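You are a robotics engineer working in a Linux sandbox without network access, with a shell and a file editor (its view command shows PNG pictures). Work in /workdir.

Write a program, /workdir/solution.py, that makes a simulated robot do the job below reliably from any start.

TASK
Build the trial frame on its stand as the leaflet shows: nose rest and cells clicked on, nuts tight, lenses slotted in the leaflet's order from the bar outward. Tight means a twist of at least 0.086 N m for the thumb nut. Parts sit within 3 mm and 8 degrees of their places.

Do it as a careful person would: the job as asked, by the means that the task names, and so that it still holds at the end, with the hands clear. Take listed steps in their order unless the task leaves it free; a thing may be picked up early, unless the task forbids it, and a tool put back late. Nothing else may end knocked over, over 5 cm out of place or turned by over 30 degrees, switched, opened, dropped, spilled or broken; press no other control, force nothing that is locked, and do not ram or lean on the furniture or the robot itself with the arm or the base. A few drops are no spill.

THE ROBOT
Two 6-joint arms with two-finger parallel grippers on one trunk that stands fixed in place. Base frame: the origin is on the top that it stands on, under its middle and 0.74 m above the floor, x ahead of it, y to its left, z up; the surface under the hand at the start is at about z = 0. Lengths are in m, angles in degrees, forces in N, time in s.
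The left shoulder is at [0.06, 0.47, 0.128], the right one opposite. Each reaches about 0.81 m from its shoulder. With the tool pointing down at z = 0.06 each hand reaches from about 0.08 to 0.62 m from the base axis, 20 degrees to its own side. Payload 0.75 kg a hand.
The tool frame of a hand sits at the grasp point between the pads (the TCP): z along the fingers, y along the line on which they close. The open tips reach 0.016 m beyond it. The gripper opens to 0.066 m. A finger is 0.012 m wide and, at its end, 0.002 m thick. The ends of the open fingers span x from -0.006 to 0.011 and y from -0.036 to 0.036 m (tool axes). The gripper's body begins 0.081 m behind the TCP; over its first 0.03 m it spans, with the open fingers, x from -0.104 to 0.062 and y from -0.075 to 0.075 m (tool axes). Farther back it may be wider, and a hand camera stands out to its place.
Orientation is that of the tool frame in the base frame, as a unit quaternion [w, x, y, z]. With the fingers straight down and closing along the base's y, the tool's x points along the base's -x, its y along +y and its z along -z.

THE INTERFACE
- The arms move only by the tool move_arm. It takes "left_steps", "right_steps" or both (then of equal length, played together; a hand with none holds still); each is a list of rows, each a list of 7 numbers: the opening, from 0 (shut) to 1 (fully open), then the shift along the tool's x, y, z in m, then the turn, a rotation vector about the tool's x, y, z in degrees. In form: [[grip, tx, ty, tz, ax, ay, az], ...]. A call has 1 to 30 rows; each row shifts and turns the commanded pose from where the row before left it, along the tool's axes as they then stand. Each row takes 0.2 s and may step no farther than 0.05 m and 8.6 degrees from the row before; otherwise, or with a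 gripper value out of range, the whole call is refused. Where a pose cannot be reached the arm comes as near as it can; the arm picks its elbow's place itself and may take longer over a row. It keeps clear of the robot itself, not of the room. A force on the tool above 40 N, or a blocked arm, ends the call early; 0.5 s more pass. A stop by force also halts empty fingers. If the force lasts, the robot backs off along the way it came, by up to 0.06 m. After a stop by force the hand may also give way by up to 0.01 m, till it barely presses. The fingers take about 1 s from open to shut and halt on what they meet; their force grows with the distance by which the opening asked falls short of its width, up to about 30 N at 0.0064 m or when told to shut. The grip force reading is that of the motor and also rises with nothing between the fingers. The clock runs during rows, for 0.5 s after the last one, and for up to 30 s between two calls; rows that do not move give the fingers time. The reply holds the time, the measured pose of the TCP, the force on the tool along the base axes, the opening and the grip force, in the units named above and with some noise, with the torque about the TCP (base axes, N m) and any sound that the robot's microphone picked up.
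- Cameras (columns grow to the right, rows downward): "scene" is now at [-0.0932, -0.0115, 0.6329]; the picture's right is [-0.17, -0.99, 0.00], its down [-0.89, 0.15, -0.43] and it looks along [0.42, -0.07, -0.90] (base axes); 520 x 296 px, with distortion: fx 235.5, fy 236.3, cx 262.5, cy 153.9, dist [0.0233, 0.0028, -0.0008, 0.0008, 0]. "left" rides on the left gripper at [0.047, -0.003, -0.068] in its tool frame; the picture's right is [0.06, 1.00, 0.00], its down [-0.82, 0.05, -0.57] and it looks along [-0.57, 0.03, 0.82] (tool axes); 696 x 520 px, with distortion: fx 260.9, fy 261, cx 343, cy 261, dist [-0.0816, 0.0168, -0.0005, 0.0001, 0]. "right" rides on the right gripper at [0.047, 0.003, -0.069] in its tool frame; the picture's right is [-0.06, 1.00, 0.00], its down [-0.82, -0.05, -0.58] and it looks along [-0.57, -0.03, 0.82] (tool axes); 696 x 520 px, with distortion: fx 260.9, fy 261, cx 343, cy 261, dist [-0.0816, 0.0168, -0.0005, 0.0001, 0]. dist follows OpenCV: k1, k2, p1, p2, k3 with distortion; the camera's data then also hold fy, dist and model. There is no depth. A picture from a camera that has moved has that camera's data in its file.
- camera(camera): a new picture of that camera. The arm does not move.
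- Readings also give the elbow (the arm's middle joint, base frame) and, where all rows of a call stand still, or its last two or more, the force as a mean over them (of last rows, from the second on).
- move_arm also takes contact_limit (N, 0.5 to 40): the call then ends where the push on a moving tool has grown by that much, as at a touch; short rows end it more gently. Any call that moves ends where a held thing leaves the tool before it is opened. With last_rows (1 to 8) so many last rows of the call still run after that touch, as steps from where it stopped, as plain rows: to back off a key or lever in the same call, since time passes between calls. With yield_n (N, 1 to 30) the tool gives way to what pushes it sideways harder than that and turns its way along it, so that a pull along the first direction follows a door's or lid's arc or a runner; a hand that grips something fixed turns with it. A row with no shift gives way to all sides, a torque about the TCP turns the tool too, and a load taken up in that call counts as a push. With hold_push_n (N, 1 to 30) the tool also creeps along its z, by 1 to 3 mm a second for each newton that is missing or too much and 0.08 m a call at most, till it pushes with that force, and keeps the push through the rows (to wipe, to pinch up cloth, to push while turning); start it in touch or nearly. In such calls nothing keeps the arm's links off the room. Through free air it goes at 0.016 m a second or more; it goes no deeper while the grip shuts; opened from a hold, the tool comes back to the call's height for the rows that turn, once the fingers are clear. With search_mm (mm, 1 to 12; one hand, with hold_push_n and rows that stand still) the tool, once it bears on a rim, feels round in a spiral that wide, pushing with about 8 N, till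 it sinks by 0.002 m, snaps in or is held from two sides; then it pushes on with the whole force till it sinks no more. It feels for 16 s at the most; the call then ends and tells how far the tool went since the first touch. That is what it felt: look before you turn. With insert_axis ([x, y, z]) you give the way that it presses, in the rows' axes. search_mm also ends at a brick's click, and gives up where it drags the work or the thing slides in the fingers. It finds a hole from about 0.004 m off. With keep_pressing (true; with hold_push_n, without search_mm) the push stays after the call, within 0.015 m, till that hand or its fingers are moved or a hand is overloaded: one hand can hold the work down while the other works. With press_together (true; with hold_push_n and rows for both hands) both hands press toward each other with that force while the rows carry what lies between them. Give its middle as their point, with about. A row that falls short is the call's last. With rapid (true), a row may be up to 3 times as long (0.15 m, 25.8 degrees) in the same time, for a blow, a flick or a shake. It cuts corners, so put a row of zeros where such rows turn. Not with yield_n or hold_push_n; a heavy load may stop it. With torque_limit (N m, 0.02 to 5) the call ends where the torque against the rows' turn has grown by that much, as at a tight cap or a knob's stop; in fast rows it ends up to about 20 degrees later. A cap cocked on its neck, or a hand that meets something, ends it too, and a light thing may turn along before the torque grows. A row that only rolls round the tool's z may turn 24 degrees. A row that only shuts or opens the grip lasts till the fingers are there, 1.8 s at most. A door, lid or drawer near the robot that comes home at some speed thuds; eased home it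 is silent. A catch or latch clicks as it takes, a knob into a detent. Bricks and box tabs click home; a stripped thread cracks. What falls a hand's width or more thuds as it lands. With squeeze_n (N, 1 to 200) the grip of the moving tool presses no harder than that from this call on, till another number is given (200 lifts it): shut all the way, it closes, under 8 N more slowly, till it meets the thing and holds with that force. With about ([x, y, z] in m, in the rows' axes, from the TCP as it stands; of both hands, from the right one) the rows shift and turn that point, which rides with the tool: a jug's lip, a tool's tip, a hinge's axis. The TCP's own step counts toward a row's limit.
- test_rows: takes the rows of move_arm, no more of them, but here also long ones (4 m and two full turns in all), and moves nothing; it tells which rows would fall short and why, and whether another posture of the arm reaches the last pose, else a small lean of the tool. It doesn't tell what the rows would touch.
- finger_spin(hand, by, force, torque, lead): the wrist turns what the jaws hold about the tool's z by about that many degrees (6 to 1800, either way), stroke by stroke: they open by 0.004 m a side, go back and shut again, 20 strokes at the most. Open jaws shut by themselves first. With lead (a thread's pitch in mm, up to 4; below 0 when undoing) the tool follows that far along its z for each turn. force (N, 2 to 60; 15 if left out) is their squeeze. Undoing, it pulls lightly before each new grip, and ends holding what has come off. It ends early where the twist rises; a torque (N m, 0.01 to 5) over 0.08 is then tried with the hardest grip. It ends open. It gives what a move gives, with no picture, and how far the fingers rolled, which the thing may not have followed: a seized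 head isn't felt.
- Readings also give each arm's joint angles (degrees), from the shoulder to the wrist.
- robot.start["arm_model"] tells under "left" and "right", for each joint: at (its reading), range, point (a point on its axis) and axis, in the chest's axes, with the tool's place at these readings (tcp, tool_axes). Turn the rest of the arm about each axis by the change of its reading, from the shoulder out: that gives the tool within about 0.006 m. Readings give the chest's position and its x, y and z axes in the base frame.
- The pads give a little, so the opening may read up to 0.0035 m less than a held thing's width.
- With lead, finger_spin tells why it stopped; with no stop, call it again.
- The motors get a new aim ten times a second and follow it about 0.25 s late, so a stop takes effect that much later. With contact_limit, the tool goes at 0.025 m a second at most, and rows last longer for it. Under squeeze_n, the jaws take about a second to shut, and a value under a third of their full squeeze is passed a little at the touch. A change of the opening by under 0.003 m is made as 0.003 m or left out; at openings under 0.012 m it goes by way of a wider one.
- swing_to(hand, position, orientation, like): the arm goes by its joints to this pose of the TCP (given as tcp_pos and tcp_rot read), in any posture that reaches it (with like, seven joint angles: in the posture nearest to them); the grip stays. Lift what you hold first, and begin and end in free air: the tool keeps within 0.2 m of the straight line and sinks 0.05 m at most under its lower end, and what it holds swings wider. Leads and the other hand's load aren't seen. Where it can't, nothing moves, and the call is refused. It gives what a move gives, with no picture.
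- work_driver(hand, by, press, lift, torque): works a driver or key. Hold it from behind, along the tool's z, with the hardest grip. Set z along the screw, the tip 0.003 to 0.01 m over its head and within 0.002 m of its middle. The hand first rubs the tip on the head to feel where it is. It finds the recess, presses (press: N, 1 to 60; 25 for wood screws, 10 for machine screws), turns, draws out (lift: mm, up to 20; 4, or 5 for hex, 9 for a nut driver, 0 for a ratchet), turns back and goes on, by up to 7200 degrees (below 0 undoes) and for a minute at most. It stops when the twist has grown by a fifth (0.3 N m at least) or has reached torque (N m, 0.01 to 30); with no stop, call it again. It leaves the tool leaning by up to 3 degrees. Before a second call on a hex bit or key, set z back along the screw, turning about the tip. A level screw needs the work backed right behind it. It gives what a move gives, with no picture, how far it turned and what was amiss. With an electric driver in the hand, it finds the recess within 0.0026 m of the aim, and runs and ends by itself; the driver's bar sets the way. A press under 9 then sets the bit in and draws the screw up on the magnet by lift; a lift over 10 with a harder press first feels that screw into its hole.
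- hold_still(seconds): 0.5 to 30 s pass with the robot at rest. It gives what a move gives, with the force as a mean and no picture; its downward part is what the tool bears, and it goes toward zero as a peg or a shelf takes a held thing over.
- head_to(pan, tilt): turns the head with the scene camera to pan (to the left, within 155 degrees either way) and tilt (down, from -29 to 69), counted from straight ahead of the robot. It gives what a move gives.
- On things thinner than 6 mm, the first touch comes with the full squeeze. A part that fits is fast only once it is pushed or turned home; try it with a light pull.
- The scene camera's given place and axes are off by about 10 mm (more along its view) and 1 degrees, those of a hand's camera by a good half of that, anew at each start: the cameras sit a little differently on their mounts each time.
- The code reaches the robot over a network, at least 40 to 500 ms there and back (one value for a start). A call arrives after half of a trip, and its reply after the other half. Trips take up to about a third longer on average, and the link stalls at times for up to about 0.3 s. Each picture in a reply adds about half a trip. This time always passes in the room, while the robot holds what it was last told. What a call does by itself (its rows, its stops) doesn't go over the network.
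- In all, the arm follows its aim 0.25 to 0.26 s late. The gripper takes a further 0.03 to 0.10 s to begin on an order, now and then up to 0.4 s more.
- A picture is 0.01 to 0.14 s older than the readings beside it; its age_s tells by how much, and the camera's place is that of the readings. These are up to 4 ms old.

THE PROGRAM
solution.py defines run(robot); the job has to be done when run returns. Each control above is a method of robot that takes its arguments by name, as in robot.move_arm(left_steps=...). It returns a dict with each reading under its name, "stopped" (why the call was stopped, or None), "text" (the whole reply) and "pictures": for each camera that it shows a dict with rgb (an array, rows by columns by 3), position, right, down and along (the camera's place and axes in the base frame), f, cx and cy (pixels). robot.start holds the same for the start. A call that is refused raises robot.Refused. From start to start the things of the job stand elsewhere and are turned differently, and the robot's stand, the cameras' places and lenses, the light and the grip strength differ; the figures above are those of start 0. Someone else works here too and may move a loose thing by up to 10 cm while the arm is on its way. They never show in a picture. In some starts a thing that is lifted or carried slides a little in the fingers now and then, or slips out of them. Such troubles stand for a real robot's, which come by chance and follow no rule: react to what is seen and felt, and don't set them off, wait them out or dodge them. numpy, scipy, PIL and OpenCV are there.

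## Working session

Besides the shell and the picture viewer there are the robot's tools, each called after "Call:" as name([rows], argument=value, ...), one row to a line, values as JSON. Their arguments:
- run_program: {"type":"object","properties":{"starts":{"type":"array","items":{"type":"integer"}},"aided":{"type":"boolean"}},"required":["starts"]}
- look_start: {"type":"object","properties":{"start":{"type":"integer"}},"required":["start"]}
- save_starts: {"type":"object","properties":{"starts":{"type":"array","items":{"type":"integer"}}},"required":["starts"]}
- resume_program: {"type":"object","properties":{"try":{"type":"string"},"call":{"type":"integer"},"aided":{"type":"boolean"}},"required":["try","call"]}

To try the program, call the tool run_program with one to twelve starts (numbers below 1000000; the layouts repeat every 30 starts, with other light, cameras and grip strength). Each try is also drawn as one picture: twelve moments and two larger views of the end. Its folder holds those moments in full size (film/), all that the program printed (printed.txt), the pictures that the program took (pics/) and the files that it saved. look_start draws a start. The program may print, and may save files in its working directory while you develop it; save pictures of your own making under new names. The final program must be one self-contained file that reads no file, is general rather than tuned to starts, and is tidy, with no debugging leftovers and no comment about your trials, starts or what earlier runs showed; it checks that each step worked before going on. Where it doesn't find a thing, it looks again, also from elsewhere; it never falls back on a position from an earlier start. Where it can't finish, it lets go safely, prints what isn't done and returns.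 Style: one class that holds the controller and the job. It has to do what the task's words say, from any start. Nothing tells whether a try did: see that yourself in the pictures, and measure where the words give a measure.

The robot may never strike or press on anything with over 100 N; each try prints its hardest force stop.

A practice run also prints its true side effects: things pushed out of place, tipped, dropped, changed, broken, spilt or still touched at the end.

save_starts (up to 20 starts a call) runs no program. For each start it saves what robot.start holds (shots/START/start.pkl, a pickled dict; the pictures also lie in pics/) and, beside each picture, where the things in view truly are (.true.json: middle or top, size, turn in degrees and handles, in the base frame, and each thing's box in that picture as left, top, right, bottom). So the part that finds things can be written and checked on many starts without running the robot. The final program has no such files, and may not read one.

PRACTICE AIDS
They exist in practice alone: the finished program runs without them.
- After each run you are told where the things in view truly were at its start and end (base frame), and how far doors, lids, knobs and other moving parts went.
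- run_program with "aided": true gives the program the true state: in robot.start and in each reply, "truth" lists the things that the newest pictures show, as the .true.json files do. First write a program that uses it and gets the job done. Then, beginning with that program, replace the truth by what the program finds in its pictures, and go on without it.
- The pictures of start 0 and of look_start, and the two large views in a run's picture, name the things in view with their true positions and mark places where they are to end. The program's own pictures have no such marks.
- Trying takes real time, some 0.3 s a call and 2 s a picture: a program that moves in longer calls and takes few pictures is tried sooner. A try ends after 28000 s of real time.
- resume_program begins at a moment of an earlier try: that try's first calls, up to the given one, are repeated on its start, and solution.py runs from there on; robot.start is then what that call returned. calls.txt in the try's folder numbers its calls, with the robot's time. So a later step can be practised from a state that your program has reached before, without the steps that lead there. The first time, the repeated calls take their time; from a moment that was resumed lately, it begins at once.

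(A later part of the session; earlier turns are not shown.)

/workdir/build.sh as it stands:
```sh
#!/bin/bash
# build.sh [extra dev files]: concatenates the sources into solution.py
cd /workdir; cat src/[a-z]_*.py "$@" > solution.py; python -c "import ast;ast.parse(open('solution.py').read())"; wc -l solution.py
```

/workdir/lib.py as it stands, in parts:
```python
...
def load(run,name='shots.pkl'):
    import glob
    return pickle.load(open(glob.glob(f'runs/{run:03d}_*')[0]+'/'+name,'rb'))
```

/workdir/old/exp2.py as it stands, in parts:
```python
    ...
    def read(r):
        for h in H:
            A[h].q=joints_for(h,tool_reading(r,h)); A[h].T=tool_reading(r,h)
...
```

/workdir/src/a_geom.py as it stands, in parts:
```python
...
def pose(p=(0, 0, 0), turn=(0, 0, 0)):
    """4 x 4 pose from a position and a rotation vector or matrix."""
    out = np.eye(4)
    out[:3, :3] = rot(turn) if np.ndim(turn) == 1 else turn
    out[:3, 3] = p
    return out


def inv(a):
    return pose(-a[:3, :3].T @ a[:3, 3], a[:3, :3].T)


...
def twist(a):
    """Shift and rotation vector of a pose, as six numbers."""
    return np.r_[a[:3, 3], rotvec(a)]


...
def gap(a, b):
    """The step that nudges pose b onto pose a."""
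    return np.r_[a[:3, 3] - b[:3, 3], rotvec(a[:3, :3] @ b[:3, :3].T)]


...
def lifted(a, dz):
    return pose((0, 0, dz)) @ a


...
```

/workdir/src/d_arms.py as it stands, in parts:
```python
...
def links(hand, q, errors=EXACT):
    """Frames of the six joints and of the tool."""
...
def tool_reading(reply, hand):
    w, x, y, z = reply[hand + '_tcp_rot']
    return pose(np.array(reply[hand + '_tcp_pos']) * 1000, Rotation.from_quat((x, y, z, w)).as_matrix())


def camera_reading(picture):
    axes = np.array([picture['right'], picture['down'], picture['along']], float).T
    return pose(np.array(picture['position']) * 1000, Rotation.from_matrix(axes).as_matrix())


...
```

```bash
cd /workdir && cat > dev.py <<'E'
import glob,pickle,time,sys
exec(compile(''.join(open(f).read() for f in sorted(glob.glob('/workdir/src/[a-z]_*.py'))),'/workdir/my/all.py','exec'))
open('/workdir/my/all.py','w').write(''.join(open(f).read() for f in sorted(glob.glob('/workdir/src/[a-z]_*.py'))))
from lib import sheet,load
np.set_printoptions(precision=2,suppress=True,linewidth=190)
def tile(ims,out='my/a.png',width=1800):
    rows=[[]]
    for im in ims:
        if rows[-1] and sum(i.shape[1]+4 for i in rows[-1])+im.shape[1]>width: rows.append([])
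        rows[-1].append(im)
    R=[]
    for r in rows:
        h=max(i.shape[0] for i in r); x=np.hstack([cv2.copyMakeBorder(i,0,h-i.shape[0]+4,0,4,0) for i in r]); R.append(x)
    w=max(r.shape[1] for r in R); cv2.imwrite(out,np.vstack([cv2.copyMakeBorder(r,0,0,0,w-r.shape[1],0) for r in R]))
MOUNT={'left':pose((47.05,-2.82,-68.7),(-28.083,-26.428,83.64)),'right':pose((47.05,2.82,-68.7),(-26.85,-28.553,90.216))}
def start_truth(s):
    import json; T={}
    for f in glob.glob(f'/workdir/shots/{s}/pics/*.true.json'):
        for t in json.load(open(f))['things']: T[t['name'],tuple(t['centre'])]=t
    return list(T.values())
E
cat > t1.py <<'E'
from dev import *
for run in (7,9):
    D=[]
    for s in load(run):
        h=s['cam']; D.append(gap(camera_reading(s)@inv(MOUNT[h]),tool_reading(s['read'],h)))
    D=np.array(D); print(run,D.mean(0),D.std(0),np.abs(D).max(0))
L=pickle.load(open('runs/012_start2/log.pkl','rb'))
prev=None
for tag,d,t in L[-72:]:
    d=d['left']
    if prev is not None: print(tag,(d['aim']-d['jq']),d['jq']-prev['jq'],gap(d['T'],prev['T'])[:3])
    prev=d
E
python t1.py
```

```text
7 [-0.07  0.33 -0.36  0.01  0.05 -0.03] [0.39 0.53 0.63 0.06 0.08 0.16] [1.16 1.83 2.64 0.19 0.25 0.36]
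9 [-1.07  0.05 -0.95 -0.02  0.06  0.12] [0.45 0.22 0.37 0.08 0.07 0.13] [1.93 0.92 1.64 0.25 0.26 0.44]
step 0 [ 0.02 -0.21 -0.06  0.11 -0.19 -0.13] [0.1 0.2 0.1 0.  0.  0.3] [-0.9 -0.5 -1. ]
step 0 [ 0.12 -0.21 -0.06  0.11 -0.09 -0.13] [ 0.   0.   0.   0.  -0.1  0. ] [-0.1  0.  -0.2]
step 0 [ 0.12 -0.21 -0.06  0.11 -0.09 -0.13] [0.1 0.  0.  0.  0.  0. ] [-0.1  0.  -0.3]
step 0 [ 0.12 -0.21 -0.16  0.11 -0.09 -0.03] [ 0.1  0.   0.1  0.   0.  -0.1] [-1.  -0.2 -0.3]
step 0 [ 0.22 -0.21 -0.16  0.11 -0.09 -0.03] [0. 0. 0. 0. 0. 0.] [-0.1  0.1 -0.2]
step 0 [ 0.22 -0.21 -0.16  0.11 -0.09 -0.03] [0.1 0.  0.  0.  0.  0. ] [-0.5 -0.2 -0.4]
step 0 [ 0.32 -0.21 -0.16  0.11 -0.09 -0.03] [0. 0. 0. 0. 0. 0.] [-0.1  0.  -0.1]
step 0 [ 0.22 -0.31 -0.26  0.11 -0.09  0.07] [ 0.2  0.1  0.1  0.   0.  -0.1] [-0.8 -0.1  0. ]
step 0 [ 0.22 -0.31 -0.26  0.11 -0.09  0.07] [0.1 0.  0.  0.  0.  0. ] [-0.8 -0.3 -0.4]
step 0 [ 0.32 -0.31 -0.26  0.11 -0.09  0.07] [0. 0. 0. 0. 0. 0.] [-0.2  0.  -0.2]
step 0 [ 0.32 -0.31 -0.26  0.11 -0.09  0.07] [0.1 0.  0.  0.  0.  0. ] [-0.9 -0.1 -0.1]
step 0 [ 0.12 -0.31 -0.36  0.01 -0.09  0.07] [0.1 0.  0.1 0.1 0.  0. ] [-0.3  0.  -0.2]
step 0 [ 0.02 -0.31 -0.36  0.01 -0.09  0.07] [0. 0. 0. 0. 0. 0.] [-0.1  0.  -0.2]
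step 0 [-0.08 -0.31 -0.36  0.01 -0.09  0.07] [0. 0. 0. 0. 0. 0.] [ 0.   0.  -0.1]
step 0 [-0.18 -0.31 -0.36  0.01 -0.09  0.07] [0. 0. 0. 0. 0. 0.] [0.  0.1 0. ]
step 0 [-0.18 -0.31 -0.36  0.01 -0.09  0.27] [-0.1  0.   0.   0.   0.  -0.2] [ 0.7  0.2 -0.1]
step 0 [-0.18 -0.31 -0.36 -0.09 -0.09  0.17] [-0.1  0.   0.   0.1  0.   0.1] [ 0.1  0.  -0.1]
step 0 [-0.08 -0.31 -0.36 -0.09 -0.09  0.17] [-0.2  0.   0.   0.   0.   0. ] [0.9 0.4 0. ]
step 0 [-0.08 -0.31 -0.36 -0.09 -0.09  0.17] [-0.1  0.   0.   0.   0.   0. ] [ 0.5  0.2 -0.1]
step 0 [-0.18 -0.41 -0.36 -0.09  0.01  0.17] [ 0.   0.1  0.   0.  -0.1  0. ] [0.4 0.2 0.1]
step 0 [-0.18 -0.41 -0.36 -0.09  0.01  0.27] [-0.1  0.   0.   0.   0.  -0.1] [ 0.5  0.2 -0.1]
step 0 [-0.28 -0.41 -0.36  0.11  0.01 -0.13] [ 0.   0.   0.  -0.2  0.   0.4] [ 0.7  0.  -0.1]
step 0 [-0.38 -0.41 -0.36  0.11  0.01 -0.13] [0. 0. 0. 0. 0. 0.] [ 0.2 -0.1  0.1]
step 2 [-0.38 -0.41 -0.11  0.21  0.01 -0.13] [ 0.   0.  -0.1 -0.1  0.   0. ] [0.1 0.  0. ]
step 2 [-0.38 -0.41 -0.06  0.21  0.01 -0.13] [0.  0.  0.1 0.  0.  0. ] [ 0.   0.  -0.4]
step 2 [-0.28 -0.41 -0.01  0.21  0.11 -0.13] [-0.1  0.   0.1  0.  -0.1  0. ] [ 0.   0.4 -0.3]
step 2 [-0.18 -0.41 -0.06  0.11  0.11 -0.13] [-0.1  0.   0.2  0.1  0.   0. ] [ 0.5  1.1 -0.9]
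step 2 [-0.18 -0.41 -0.21  0.11  0.21 -0.13] [ 0.   0.   0.3  0.  -0.1  0. ] [-0.6  0.9 -1.6]
step 2 [-0.18 -0.51 -0.06  0.11  0.21 -0.03] [ 0.   0.1  0.   0.   0.  -0.1] [ 0.2  0.3 -0.1]
step 2 [-0.18 -0.51 -0.01  0.11  0.01 -0.03] [0.  0.  0.1 0.  0.2 0. ] [-0.1  0.7 -0.3]
step 2 [-0.08 -0.51  0.14  0.11  0.01 -0.03] [-0.1  0.   0.   0.   0.   0. ] [-0.1  0.3 -0.3]
step 2 [-0.08 -0.51  0.09  0.11  0.01 -0.03] [0.  0.  0.2 0.  0.  0. ] [-0.3  0.8 -0.9]
step 2 [-0.08 -0.51 -0.16  0.11  0.11 -0.03] [ 0.   0.   0.4  0.  -0.1  0. ] [-0.6  1.8 -1.9]
step 2 [-0.08 -0.51 -0.11  0.11  0.11  0.07] [ 0.   0.   0.1  0.   0.  -0.1] [ 0.2  0.3 -0.2]
step 2 [-0.08 -0.51 -0.06  0.11  0.11  0.07] [0.  0.  0.1 0.  0.  0. ] [-0.6  0.8 -1. ]
step 2 [-0.08 -0.51 -0.31  0.11  0.11  0.07] [0.  0.  0.1 0.  0.  0. ] [-0.1  0.3 -0.3]
step 2 [-0.08 -0.51 -0.46  0.11  0.11  0.07] [0. 0. 0. 0. 0. 0.] [ 0.   0.  -0.1]
step 2 [-0.08 -0.51 -0.61  0.01  0.11  0.07] [0.  0.  0.  0.1 0.  0. ] [-0.3 -0.3  0.1]
step 2 [-0.08 -0.51 -0.66  0.01  0.01  0.07] [ 0.   0.  -0.1  0.   0.1  0. ] [0.  0.1 0.3]
step 2 [-0.08 -0.51 -0.51  0.01 -0.19  0.07] [ 0.   0.  -0.3  0.   0.2  0. ] [ 0.5 -0.7  1.2]
step 2 [-0.08 -0.61 -0.56  0.01  0.01  0.07] [ 0.   0.1 -0.1  0.  -0.2  0. ] [ 0.4 -1.1  0.4]
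step 2 [-0.08 -0.61 -0.71  0.11  0.01  0.07] [ 0.   0.   0.  -0.1  0.   0. ] [ 0.1 -0.2  0.1]
step 2 [-0.08 -0.61 -0.76  0.11  0.01  0.07] [ 0.   0.  -0.1  0.   0.   0. ] [ 0.2 -0.3  0.3]
step 2 [-0.08 -0.61 -0.61  0.11  0.01  0.07] [ 0.   0.  -0.3  0.   0.   0. ] [ 0.6 -1.2  1.4]
step 2 [-0.08 -0.61 -0.36  0.11 -0.29  0.07] [ 0.   0.  -0.4  0.   0.3  0. ] [ 0.5 -1.1  2.1]
step 2 [-0.08 -0.61 -0.21  0.01 -0.29  0.17] [ 0.   0.  -0.3  0.1  0.  -0.1] [ 0.1 -1.1  0.9]
step 2 [-0.08 -0.61 -0.36  0.11 -0.29  0.07] [ 0.   0.   0.  -0.1  0.   0.1] [0.5 0.  0.1]
step 4 [-0.08 -0.61 -0.36  0.11 -0.17  0.07] [0. 0. 0. 0. 0. 0.] [ 0.  -0.1  0. ]
step 4 [ 0.02 -0.61 -0.26  0.11 -0.05  0.17] [-0.1  0.  -0.1  0.   0.  -0.1] [ 0.  -0.2  0.1]
step 4 [ 0.02 -0.61 -0.26  0.01  0.07  0.17] [0.  0.  0.  0.1 0.  0. ] [0.2 0.  0. ]
step 4 [ 0.02 -0.61 -0.26  0.01  0.19  0.17] [0. 0. 0. 0. 0. 0.] [ 0.   0.1 -0.1]
step 4 [ 0.02 -0.61 -0.26  0.01  0.01  0.17] [0.  0.  0.  0.  0.3 0. ] [-0.5  0.9  0.3]
step 4 [ 0.02 -0.71 -0.26  0.01  0.13  0.17] [0.  0.1 0.  0.  0.  0. ] [0.  0.1 0.1]
step 4 [ 0.02 -0.71 -0.26  0.01  0.25  0.17] [0. 0. 0. 0. 0. 0.] [0. 0. 0.]
step 4 [ 0.02 -0.71 -0.26  0.01  0.27  0.17] [0.  0.  0.  0.  0.1 0. ] [0. 0. 0.]
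step 4 [ 0.02 -0.71 -0.26  0.01  0.19  0.17] [0.  0.  0.  0.  0.2 0. ] [-0.2  0.8 -0.3]
step 4 [ 0.02 -0.71 -0.26  0.01  0.31  0.17] [0. 0. 0. 0. 0. 0.] [0.  0.  0.1]
step 4 [ 0.02 -0.71 -0.26  0.01  0.33  0.17] [0.  0.  0.  0.  0.1 0. ] [0.  0.1 0. ]
step 4 [ 0.02 -0.71 -0.26  0.01  0.45  0.17] [0. 0. 0. 0. 0. 0.] [ 0.   0.1 -0.1]
step 4 [ 0.02 -0.71 -0.26  0.01  0.33  0.17] [0. 0. 0. 0. 0. 0.] [-0.1  0.1  0. ]
step 4 [ 0.02 -0.71 -0.26  0.01  0.01  0.17] [0.  0.  0.  0.  0.2 0. ] [-0.3  0.4  0.4]
step 4 [ 0.02 -0.71 -0.16  0.01 -0.11  0.17] [ 0.   0.  -0.1  0.   0.   0. ] [0.  0.1 0.1]
step 4 [ 0.02 -0.71 -0.16  0.01 -0.33  0.17] [0.  0.  0.  0.  0.1 0. ] [ 0.1 -0.2  0.2]
step 4 [ 0.02 -0.71 -0.16 -0.09 -0.45  0.17] [0.  0.  0.  0.1 0.  0. ] [-0.3 -0.2  0.1]
step 4 [ 0.02 -0.71 -0.06  0.11 -0.57  0.17] [ 0.   0.  -0.1 -0.2  0.   0. ] [0.5 0.  0. ]
step 4 [ 0.02 -0.71 -0.06  0.11 -0.19  0.17] [ 0.   0.   0.   0.  -0.5  0. ] [ 0.8 -1.5 -0.2]
step 4 [ 0.02 -0.71 -0.06  0.11 -0.31  0.17] [0. 0. 0. 0. 0. 0.] [ 0.   0.  -0.1]
step 4 [ 0.02 -0.71 -0.16  0.11 -0.33  0.07] [ 0.   0.   0.1  0.  -0.1  0.1] [ 0.  -0.1 -0.1]
step 4 [ 0.02 -0.71 -0.16  0.11 -0.45  0.07] [0. 0. 0. 0. 0. 0.] [-0.1  0.  -0.1]
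step 4 [ 0.02 -0.71 -0.16  0.11 -0.57  0.07] [0. 0. 0. 0. 0. 0.] [ 0.   0.  -0.1]
step 4 [ 0.02 -0.81 -0.16  0.11 -0.19  0.07] [ 0.   0.1  0.   0.  -0.5  0. ] [ 0.7 -1.5 -0.4]
```

```bash
cd /workdir && cat > x_trim.py <<'E'

import pickle
def run(robot):
    log=[]; h='left'
    def quat(T): x,y,z,w=Rotation.from_matrix(T[:3,:3]).as_quat(); return [w,x,y,z]
    def rec(tag,r): log.append((tag,{k:v for k,v in r.items() if k.startswith(h) or k in('time','text')}))
    def swing(T,tag): rec(tag,robot.swing_to(hand=h,position=(T[:3,3]/1000).tolist(),orientation=quat(T)))
    T=links(h,np.array([60.,15,85,0,80,60]))[-1]
    swing(lifted(T,-20),'swing'); swing(T,'swing')
    for k in range(4): rec('hold',robot.hold_still(seconds=0.5))
    for k in range(4): rec('zero',robot.move_arm(left_steps=[[1,0,0,0,0,0,0]]*3))
    for k in range(24): rec('down',robot.move_arm(left_steps=[[1,0,0,0.00025,0,0,0]]+[[1,0,0,0,0,0,0]]*2))
    swing(lifted(T,-20),'swing'); swing(T,'swing')
    for k in range(24): swing(T@pose((0,0,0.25*(k+1))),'sdown')
    for k in range(16): rec('side',robot.move_arm(left_steps=[[1,0,0.00025,0,0,0,0]]+[[1,0,0,0,0,0,0]]*2))
    for k in range(16): swing(T@pose((0,4-0.25*(k+1),6)),'sside')
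    pickle.dump(log,open('log.pkl','wb'))
E
./build.sh x_trim.py
```

```text
952 solution.py
```

Call:
run_program(starts=[2])

```text
start 2: the program ran to its end; ended at 116 s after 92 calls; force stops 0; side effects: none; picture: runs/014_start2/film.png
truly, at the start (base frame, m): trial frame stand middle [0.344, 0.017, 0.041], turned 77.0 degrees; bridge bar middle [0.379, -0.24, 0.032], turned -96.0 degrees; side arm middle [0.3, 0.327, 0.033], turned -86.0 degrees; side arm middle [0.303, 0.289, 0.033], turned -86.0 degrees; minus sphere lens middle [0.31, -0.231, 0.038], turned -96.0 degrees; plus sphere lens middle [0.256, -0.163, 0.038], turned -96.0 degrees; minus cylinder lens middle [0.244, -0.287, 0.038], turned -96.0 degrees; plus cylinder lens middle [0.316, -0.169, 0.038], turned -96.0 degrees; filter lens middle [0.25, -0.225, 0.038], turned -96.0 degrees; prism lens middle [0.303, -0.293, 0.038], turned -96.0 degrees; nose rest middle [0.225, 0.214, 0.016], turned -176.0 degrees; lens cell middle [0.379, 0.198, 0.042], turned -86.0 degrees; thumb nut middle [0.374, 0.248, 0.014], turned 131.0 degrees; lens cell middle [0.313, 0.193, 0.042], turned -86.0 degrees; thumb nut middle [0.317, 0.254, 0.014], turned 43.0 degrees; trial lens board middle [0.317, -0.234, 0.012], turned -96.0 degrees
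truly, at the end (base frame, m): trial frame stand middle [0.344, 0.017, 0.041], turned 77.0 degrees; bridge bar middle [0.379, -0.24, 0.032], turned -96.0 degrees; side arm middle [0.3, 0.327, 0.033], turned -86.0 degrees; side arm middle [0.303, 0.289, 0.033], turned -86.0 degrees; minus sphere lens middle [0.31, -0.231, 0.038], turned -96.0 degrees; plus sphere lens middle [0.256, -0.163, 0.038], turned -96.0 degrees; minus cylinder lens middle [0.244, -0.287, 0.038], turned -96.0 degrees; plus cylinder lens middle [0.316, -0.169, 0.038], turned -96.0 degrees; filter lens middle [0.25, -0.225, 0.038], turned -96.0 degrees; prism lens middle [0.303, -0.293, 0.038], turned -96.0 degrees; nose rest middle [0.225, 0.214, 0.016], turned -176.0 degrees; lens cell middle [0.379, 0.198, 0.042], turned -86.0 degrees; thumb nut middle [0.374, 0.248, 0.014], turned 131.0 degrees; lens cell middle [0.313, 0.193, 0.042], turned -86.0 degrees; thumb nut middle [0.317, 0.254, 0.014], turned 43.0 degrees; frame parts board middle [0.308, 0.248, 0.035], turned -86.0 degrees
```

```bash
cd /workdir && cat > t1.py <<'E'
from dev import *
L=pickle.load(open('runs/014_start2/log.pkl','rb'))
T0=tool_reading(L[1][1],'left'); e0=np.array(L[1][1]['left_elbow']); j0=np.array(L[1][1]['left_joint angles'])
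print(L[7][1]['text'][:900])
for tag,r in L: print(tag[:5].ljust(5),'%.1f'%r['time'],*['%.1f'%x for x in gap(tool_reading(r,'left'),T0)[:3]],'|',*['%.1f'%x for x in np.delete(r['left_joint angles']-j0,2)],'|',*r['left_ft_force'],'|',*r['left_torque'])
E
python t1.py
```

```text
time: 10.7
left_tcp_pos: [0.2749, 0.0989, 0.1409]
left_tcp_rot: [-0.005, 0.0, 1.0, 0.01]
left_ft_force: [-0.8, 2.5, -1.7]
left_mean force: [-0.67, 1.41, -0.82]
left_torque: [-0.13, -0.04, 0.02]
left_opening: 0.0661
left_grip_force: 0.0
left_joint angles: [59.9, 15.9, 0.0, 85.5, 0.0, 79.9, 59.9]
left_elbow: [0.1299, 0.3489, 0.3999]
right_tcp_pos: [0.3217, -0.1485, 0.2179]
right_tcp_rot: [-0.004, -0.001, 1.0, -0.004]
right_ft_force: [-0.6, -0.5, 0.5]
right_mean force: [0.44, 0.89, 0.59]
right_torque: [-0.03, 0.06, 0.03]
right_opening: 0.0661
right_grip_force: 0.1
right_joint angles: [50.8, 11.3, 0.0, 77.3, 0.1, 92.1, 50.7]
right_elbow: [0.1342, -0.3791, 0.411]
left joints allow a turn about the tool's z of: [230.0, -110.0]
chest position: [0.0001, 0.0, 0.128]
chest axes: [[1.0, 0.0, 0.0], [0.0, 1.0, 0.0], [0.0, 0.0, 1.0]]
head pan, tilt: [9.2, 46.4]
swing 1.2 1.8 -1.3 -8.0 | -0.2 0.0 1.7 0.0 -2.8 -0.2 | 0.4 -1.2 2.6 | 0.15 0.11 -0.02
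swing 2.4 0.0 0.0 0.0 | 0.0 0.0 0.0 0.0 0.0 0.0 | -2.7 4.0 -2.6 | -0.16 -0.08 -0.01
hold  3.7 -0.1 -0.1 0.8 | 0.0 0.0 -0.1 0.0 0.1 0.0 | -1.6 3.2 -3.2 | -0.15 -0.07 0.03
hold  5.1 0.0 -0.3 1.1 | 0.0 0.0 -0.2 0.0 0.1 0.0 | -1.2 2.9 -2.6 | -0.14 -0.03 0.0
hold  6.4 -0.1 -0.6 1.5 | 0.0 0.0 -0.3 0.0 0.1 0.0 | -1.0 2.0 -2.1 | -0.15 -0.01 0.02
hold  7.7 -0.1 -0.8 1.8 | 0.0 0.0 -0.3 0.0 0.2 0.0 | -0.5 1.8 -2.5 | -0.14 -0.05 -0.01
zero  9.2 -0.1 -0.9 2.0 | 0.0 0.0 -0.3 0.0 0.2 0.0 | -0.6 2.3 -1.4 | -0.11 -0.01 -0.02
zero  10.7 -0.1 -0.8 2.2 | 0.0 0.0 -0.4 0.0 0.2 0.0 | -0.8 2.5 -1.7 | -0.13 -0.04 0.02
zero  12.1 0.0 -0.9 2.3 | 0.0 0.0 -0.4 0.0 0.2 0.0 | -0.5 1.1 -0.9 | -0.11 -0.04 -0.01
zero  13.6 -0.1 -1.0 2.5 | 0.0 0.0 -0.4 0.0 0.2 0.0 | -0.3 0.8 -0.3 | -0.1 -0.03 -0.03
down  15.0 -0.1 -1.1 2.6 | 0.0 0.0 -0.5 0.0 0.2 0.0 | 0.3 0.7 -0.8 | -0.07 -0.04 -0.02
down  16.5 -0.1 -1.1 2.7 | 0.0 0.0 -0.5 0.0 0.2 0.0 | -1.3 2.2 -1.2 | -0.07 0.02 0.0
down  17.9 0.0 -1.4 2.8 | 0.1 0.0 -0.5 0.0 0.2 0.0 | 0.1 0.2 0.4 | 0.05 0.05 0.01
down  19.4 0.0 -1.5 2.8 | 0.1 0.0 -0.5 0.0 0.2 0.0 | 0.2 0.2 -0.1 | 0.02 0.07 -0.03
down  20.8 0.0 -1.5 2.8 | 0.1 0.0 -0.5 0.0 0.2 0.0 | -0.6 0.6 -0.1 | 0.05 0.0 0.0
down  22.3 0.0 -1.5 2.8 | 0.1 0.0 -0.5 0.0 0.2 0.0 | 0.1 0.4 0.5 | 0.03 0.04 -0.05
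down  23.7 0.0 -1.6 2.8 | 0.1 0.0 -0.5 0.0 0.2 0.0 | 0.4 -0.6 0.5 | 0.01 0.03 -0.02
down  25.1 0.0 -1.6 2.7 | 0.1 0.0 -0.5 0.0 0.2 0.0 | 0.5 -0.1 0.6 | 0.06 0.04 -0.01
down  26.6 -0.1 -1.6 2.6 | 0.1 0.0 -0.5 0.0 0.2 0.0 | 2.0 -2.5 2.1 | 0.15 0.09 -0.02
down  28.1 -0.1 -1.5 2.3 | 0.1 0.0 -0.4 0.0 0.2 0.0 | 1.9 -2.4 1.3 | 0.14 0.08 0.01
down  29.5 -0.1 -1.3 2.1 | 0.1 0.0 -0.4 0.0 0.1 0.0 | 1.6 -2.8 1.3 | 0.1 0.09 0.02
down  31.0 -0.1 -1.3 2.0 | 0.1 0.0 -0.4 0.0 0.1 0.0 | -0.6 -0.3 0.5 | 0.13 0.08 0.01
down  32.4 -0.1 -1.3 2.0 | 0.1 0.0 -0.4 0.0 0.1 0.0 | -1.0 -0.4 1.3 | 0.13 0.11 0.01
down  33.9 0.0 -1.3 1.9 | 0.1 0.1 -0.4 0.0 0.1 0.0 | 1.0 0.2 0.2 | 0.08 0.06 0.01
down  35.3 0.0 -1.3 1.8 | 0.1 0.1 -0.3 0.0 0.1 0.0 | 0.3 -0.6 0.4 | 0.13 0.06 -0.01
down  36.8 0.0 -1.3 1.7 | 0.1 0.1 -0.3 0.0 0.0 0.0 | 0.0 -1.1 0.6 | 0.09 0.08 -0.02
down  38.2 0.0 -1.4 1.6 | 0.1 0.1 -0.3 0.0 0.0 0.0 | -0.1 -0.2 0.2 | 0.1 0.06 -0.03
down  39.6 0.0 -1.4 1.6 | 0.1 0.1 -0.3 0.0 0.0 0.0 | 0.4 -0.3 0.5 | 0.13 0.11 0.02
down  41.0 -0.1 -1.4 1.7 | 0.1 0.1 -0.3 0.0 0.0 0.0 | 0.2 0.3 0.7 | 0.1 0.08 -0.02
down  42.5 -0.1 -1.4 1.6 | 0.1 0.1 -0.3 0.0 0.0 0.0 | -0.3 0.6 0.5 | 0.09 0.09 -0.01
down  43.9 0.1 -1.7 1.5 | 0.1 0.1 -0.3 0.0 -0.1 0.0 | -0.3 -2.2 1.7 | 0.2 0.11 -0.03
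down  45.4 0.0 -1.7 1.3 | 0.1 0.1 -0.2 0.0 -0.2 0.0 | 0.3 -1.4 0.9 | 0.13 0.1 0.0
down  46.9 0.1 -1.8 0.8 | 0.1 0.1 -0.2 0.0 -0.3 0.0 | 2.2 -3.2 2.1 | 0.14 0.09 0.0
down  48.3 0.0 -1.7 0.5 | 0.1 0.1 -0.1 0.0 -0.3 0.0 | 1.5 -3.0 1.8 | 0.18 0.1 0.02
swing 49.4 0.1 -2.3 -8.5 | 0.1 0.1 1.6 0.0 -2.8 0.0 | 0.0 -0.3 2.9 | 0.17 0.07 0.0
swing 50.5 -0.8 -0.5 0.2 | 0.1 0.1 0.0 0.0 -0.1 0.0 | -2.8 4.7 -2.4 | -0.11 -0.12 0.0
sdown 51.5 -0.6 -0.8 0.8 | 0.1 0.1 -0.2 0.0 0.1 0.0 | -1.9 3.7 -2.4 | -0.15 -0.1 0.01
sdown 52.6 -0.5 -1.0 1.1 | 0.1 0.1 -0.3 0.0 0.1 0.0 | -2.1 3.5 -2.6 | -0.15 -0.11 0.0
sdown 53.6 -0.4 -1.1 1.3 | 0.1 0.1 -0.3 0.0 0.1 0.0 | -0.1 1.5 -1.1 | -0.06 -0.03 0.04
sdown 54.7 -0.3 -1.0 1.4 | 0.1 0.1 -0.3 0.0 0.1 0.0 | -1.3 0.6 -1.6 | -0.03 -0.09 0.01
sdown 55.7 -0.3 -1.0 1.5 | 0.1 0.1 -0.4 0.0 0.2 0.0 | -0.1 0.4 0.9 | 0.01 -0.01 -0.04
sdown 56.8 -0.3 -1.1 1.6 | 0.1 0.1 -0.4 0.0 0.1 0.0 | -0.1 -0.1 -0.3 | 0.04 0.04 0.01
sdown 57.8 -0.3 -1.1 1.6 | 0.1 0.1 -0.4 0.0 0.1 0.0 | 0.1 0.9 -0.2 | 0.02 0.06 0.0
sdown 58.8 -0.3 -1.1 1.6 | 0.1 0.1 -0.4 0.0 0.1 0.0 | 1.6 -0.4 1.4 | 0.12 0.08 -0.01
sdown 59.9 -0.3 -1.2 1.6 | 0.1 0.1 -0.4 0.0 0.1 0.0 | 0.3 0.0 0.3 | 0.12 0.06 0.0
sdown 61.0 -0.3 -1.2 1.5 | 0.1 0.1 -0.4 0.0 0.1 0.0 | 0.0 -0.5 1.2 | 0.07 0.05 -0.05
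sdown 62.0 -0.3 -1.2 1.5 | 0.1 0.1 -0.3 0.0 0.1 0.0 | 1.3 -0.8 0.7 | 0.09 0.01 -0.03
sdown 63.0 -0.3 -1.4 1.4 | 0.1 0.1 -0.3 0.0 0.0 0.0 | 0.3 -0.9 1.4 | 0.16 0.11 0.02
sdown 64.1 -0.2 -1.4 1.4 | 0.1 0.1 -0.3 0.0 0.0 0.0 | 0.2 -0.1 0.8 | 0.15 0.08 0.01
sdown 65.1 -0.2 -1.3 1.3 | 0.1 0.1 -0.3 0.0 0.0 0.0 | -0.7 -1.6 1.0 | 0.12 0.07 0.0
sdown 66.2 -0.2 -1.3 1.2 | 0.1 0.1 -0.3 0.0 0.0 0.0 | 0.0 -0.1 0.7 | 0.13 0.09 0.01
sdown 67.2 -0.1 -1.3 1.2 | 0.1 0.1 -0.3 0.0 0.0 0.0 | 0.7 -0.3 0.6 | 0.15 0.06 0.03
sdown 68.2 -0.1 -1.3 1.1 | 0.1 0.1 -0.3 0.0 0.0 0.0 | 0.3 -0.7 0.7 | 0.17 0.1 -0.02
sdown 69.3 0.2 -1.9 0.9 | 0.1 0.1 -0.3 0.0 -0.2 0.0 | 1.9 -0.6 1.7 | 0.18 0.09 0.01
sdown 70.3 0.2 -1.9 0.6 | 0.1 0.1 -0.2 0.0 -0.3 0.0 | 1.9 -2.2 2.2 | 0.14 0.09 -0.04
sdown 71.4 0.1 -1.8 0.4 | 0.1 0.1 -0.2 0.0 -0.3 0.0 | 0.7 -1.6 2.8 | 0.13 0.06 -0.06
sdown 72.4 0.0 -1.6 0.4 | 0.1 0.1 -0.1 0.0 -0.3 0.0 | 1.5 -1.2 1.7 | 0.13 0.08 0.02
sdown 73.5 0.1 -1.8 0.2 | 0.1 0.1 -0.1 0.0 -0.4 0.0 | 0.9 -3.7 2.2 | 0.18 0.09 -0.01
sdown 74.5 0.0 -1.7 0.0 | 0.1 0.1 -0.1 0.0 -0.4 0.0 | 2.6 -2.0 1.2 | 0.15 0.08 -0.02
sdown 75.5 0.1 -1.8 -0.2 | 0.1 0.1 0.0 0.0 -0.5 0.0 | 1.4 -1.9 2.3 | 0.14 0.12 0.03
side  77.0 0.1 -1.7 -0.5 | 0.1 0.1 0.0 0.0 -0.5 0.0 | 1.9 -2.2 0.8 | 0.13 0.09 0.0
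side  78.5 0.0 -1.6 -0.7 | 0.1 0.1 0.1 0.0 -0.5 0.0 | 2.2 -1.8 2.6 | 0.14 0.1 -0.05
side  79.9 -0.1 -1.5 -0.9 | 0.1 0.1 0.1 0.0 -0.6 0.0 | 0.7 -1.2 0.6 | 0.12 0.11 -0.02
side  81.4 -0.1 -1.3 -1.2 | 0.1 0.1 0.2 0.0 -0.6 0.0 | 1.2 -3.0 2.2 | 0.16 0.1 0.02
side  82.8 -0.1 -1.2 -1.4 | 0.1 0.1 0.2 0.0 -0.6 0.0 | 0.4 -2.6 1.6 | 0.11 0.05 0.0
side  84.3 -0.1 -1.1 -1.6 | 0.1 0.1 0.2 0.0 -0.6 0.0 | 0.3 -1.6 0.4 | 0.18 0.1 0.04
side  85.7 0.0 -0.9 -2.1 | 0.1 0.1 0.3 0.0 -0.7 0.0 | 1.6 -3.8 2.9 | 0.18 0.11 -0.01
side  87.2 -0.3 -0.6 -2.5 | 0.1 0.1 0.4 0.0 -0.8 0.0 | 1.0 -2.7 2.1 | 0.1 0.07 -0.02
side  88.7 -0.3 -0.4 -2.7 | 0.0 0.1 0.5 0.0 -0.8 0.0 | 1.9 -2.7 1.2 | 0.12 0.09 -0.01
side  90.1 -0.3 -0.2 -2.9 | 0.0 0.1 0.5 0.0 -0.8 0.0 | 1.8 -2.2 1.1 | 0.09 0.05 0.01
side  91.5 -0.1 -0.1 -3.1 | 0.0 0.1 0.5 0.0 -0.8 0.0 | 1.0 -3.2 1.0 | 0.09 0.09 0.0
side  93.0 -0.1 0.0 -3.2 | 0.0 0.1 0.6 0.0 -0.8 0.0 | 1.3 -2.3 0.3 | 0.08 0.02 0.03
side  94.5 -0.1 0.1 -3.3 | 0.0 0.1 0.6 0.0 -0.8 0.0 | 1.0 -2.1 0.6 | 0.06 0.06 0.01
side  95.9 -0.1 0.2 -3.4 | 0.0 0.1 0.6 0.0 -0.8 0.0 | 0.4 -1.5 0.6 | 0.05 0.03 0.02
side  97.4 -0.1 0.4 -3.5 | 0.0 0.1 0.7 0.0 -0.8 0.0 | 1.2 -3.3 1.1 | 0.13 0.06 0.02
side  98.8 -0.2 0.5 -3.7 | 0.0 0.1 0.7 0.0 -0.9 0.0 | 1.2 -3.1 1.5 | 0.11 0.09 0.01
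sside 99.8 -0.2 0.7 -3.8 | 0.0 0.0 0.8 0.0 -0.9 0.0 | 1.4 -2.7 0.7 | 0.13 0.06 0.0
sside 100.9 -0.2 0.8 -3.9 | -0.1 0.0 0.8 0.0 -0.9 0.0 | 1.2 -2.7 1.0 | 0.1 0.07 0.0
sside 102.0 -0.2 0.9 -4.0 | -0.1 0.0 0.8 0.0 -0.9 0.0 | 1.1 -1.9 1.1 | 0.1 0.05 0.01
sside 103.0 -0.2 1.0 -4.0 | -0.1 0.0 0.8 0.0 -0.9 0.0 | -0.4 -2.5 0.9 | 0.1 0.02 0.01
sside 104.0 -0.3 1.2 -3.9 | -0.1 0.0 0.9 0.0 -0.9 0.0 | 1.3 -2.7 0.5 | 0.08 0.04 -0.01
sside 105.1 -0.3 1.2 -3.9 | -0.1 0.0 0.9 0.0 -0.9 -0.1 | 1.0 0.5 -0.6 | 0.0 0.0 -0.02
sside 106.1 -0.3 1.2 -3.8 | -0.1 0.0 0.9 0.0 -0.9 -0.1 | 0.3 -0.2 -0.9 | -0.02 -0.02 0.0
sside 107.2 -0.3 1.1 -3.8 | -0.1 0.0 0.9 0.0 -0.9 -0.1 | -0.5 0.1 0.1 | 0.01 -0.04 0.01
sside 108.2 -0.3 1.1 -3.7 | -0.1 0.0 0.8 0.0 -0.9 -0.1 | 0.5 -0.1 -0.3 | 0.0 0.02 0.0
sside 109.3 -0.3 1.0 -3.6 | -0.1 0.0 0.8 0.0 -0.9 -0.1 | -1.4 3.2 -2.1 | -0.09 -0.03 -0.02
sside 110.4 -0.2 0.9 -3.4 | -0.1 0.0 0.8 0.0 -0.9 0.0 | -2.7 3.6 -2.0 | -0.07 -0.05 -0.02
sside 111.4 0.0 0.7 -3.4 | -0.1 0.0 0.8 0.0 -0.9 0.0 | -1.5 2.1 -2.3 | -0.11 -0.06 -0.01
sside 112.5 0.0 0.6 -3.2 | -0.1 0.0 0.7 0.0 -0.9 0.0 | -1.7 1.8 -0.8 | -0.05 -0.01 0.0
sside 113.5 0.1 0.4 -3.1 | 0.0 0.0 0.7 0.0 -0.9 0.0 | -1.6 2.2 -0.1 | -0.05 -0.01 -0.03
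sside 114.5 0.1 0.3 -3.0 | 0.0 0.0 0.7 0.0 -0.9 0.0 | -0.9 3.9 -0.5 | -0.03 0.0 -0.01
sside 115.6 0.1 0.2 -2.9 | 0.0 0.0 0.6 0.0 -0.9 0.0 | -1.5 1.7 -1.7 | -0.01 -0.01 -0.03
```

```bash
cd /workdir && cat > x_trim.py <<'E'

import pickle
def run(robot):
    log=[]; h='left'; s=int(round(robot.start['left_tcp_pos'][0]*1e4))
    def quat(T): x,y,z,w=Rotation.from_matrix(T[:3,:3]).as_quat(); return [w,x,y,z]
    def rec(tag,r,aim): log.append((tag,aim.copy(),{k:v for k,v in r.items() if k.startswith(h) or k in('time','text')}))
    def swing(q,tag): T=links(h,q)[-1]; rec(tag,robot.swing_to(hand=h,position=(T[:3,3]/1000).tolist(),orientation=quat(T)),q)
    def row(a,b,tag):
        r=[1,*(twist(inv(links(h,a)[-1])@links(h,b)[-1])/(1000,1000,1000,1,1,1)).tolist()]
        rec(tag,robot.move_arm(left_steps=[r]),b)
    robot.swing_to(hand='right',position=[0.25,-0.35,0.25],orientation=[0,0,1,0])
    q=np.array([66.,35,50,-20,95,40]); swing(q,'swing')
    for k in range(4): rec('hold',robot.hold_still(seconds=3),q)
    for mode in('row','swing'):
        for j,d in((4,0.15),(2,0.2),(1,0.3),(3,0.15),(0,0.15)):
            for sg in(1,1,-1,-1,-1,-1,1,1):
                n=q+np.eye(6)[j]*d*sg
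                row(q,n,f'row{j}') if mode=='row' else swing(n,f'swg{j}')
                q=n
    pickle.dump(log,open('log.pkl','wb'))
E
./build.sh x_trim.py
```

```text
955 solution.py
```

Call:
run_program(starts=[2])

```text
start 2: the program ran to its end; ended at 103 s after 86 calls; force stops 0; side effects: none; picture: runs/015_start2/film.png
truly, at the start (base frame, m): trial frame stand middle [0.344, 0.017, 0.041], turned 77.0 degrees; bridge bar middle [0.379, -0.24, 0.032], turned -96.0 degrees; side arm middle [0.3, 0.327, 0.033], turned -86.0 degrees; side arm middle [0.303, 0.289, 0.033], turned -86.0 degrees; minus sphere lens middle [0.31, -0.231, 0.038], turned -96.0 degrees; plus sphere lens middle [0.256, -0.163, 0.038], turned -96.0 degrees; minus cylinder lens middle [0.244, -0.287, 0.038], turned -96.0 degrees; plus cylinder lens middle [0.316, -0.169, 0.038], turned -96.0 degrees; filter lens middle [0.25, -0.225, 0.038], turned -96.0 degrees; prism lens middle [0.303, -0.293, 0.038], turned -96.0 degrees; nose rest middle [0.225, 0.214, 0.016], turned -176.0 degrees; lens cell middle [0.379, 0.198, 0.042], turned -86.0 degrees; thumb nut middle [0.374, 0.248, 0.014], turned 131.0 degrees; lens cell middle [0.313, 0.193, 0.042], turned -86.0 degrees; thumb nut middle [0.317, 0.254, 0.014], turned 43.0 degrees; trial lens board middle [0.317, -0.234, 0.012], turned -96.0 degrees
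truly, at the end (base frame, m): trial frame stand middle [0.344, 0.017, 0.041], turned 77.0 degrees; bridge bar middle [0.379, -0.24, 0.032], turned -96.0 degrees; side arm middle [0.3, 0.327, 0.033], turned -86.0 degrees; side arm middle [0.303, 0.289, 0.033], turned -86.0 degrees; minus sphere lens middle [0.31, -0.231, 0.038], turned -96.0 degrees; plus sphere lens middle [0.256, -0.163, 0.038], turned -96.0 degrees; minus cylinder lens middle [0.244, -0.287, 0.038], turned -96.0 degrees; plus cylinder lens middle [0.316, -0.169, 0.038], turned -96.0 degrees; filter lens middle [0.25, -0.225, 0.038], turned -96.0 degrees; prism lens middle [0.303, -0.293, 0.038], turned -96.0 degrees; nose rest middle [0.225, 0.214, 0.016], turned -176.0 degrees; lens cell middle [0.379, 0.198, 0.042], turned -86.0 degrees; thumb nut middle [0.374, 0.248, 0.014], turned 131.0 degrees; lens cell middle [0.313, 0.193, 0.042], turned -86.0 degrees; thumb nut middle [0.317, 0.254, 0.014], turned 43.0 degrees; trial frame leaflet middle [0.59, 0.063, 0.133], turned -98.0 degrees
```

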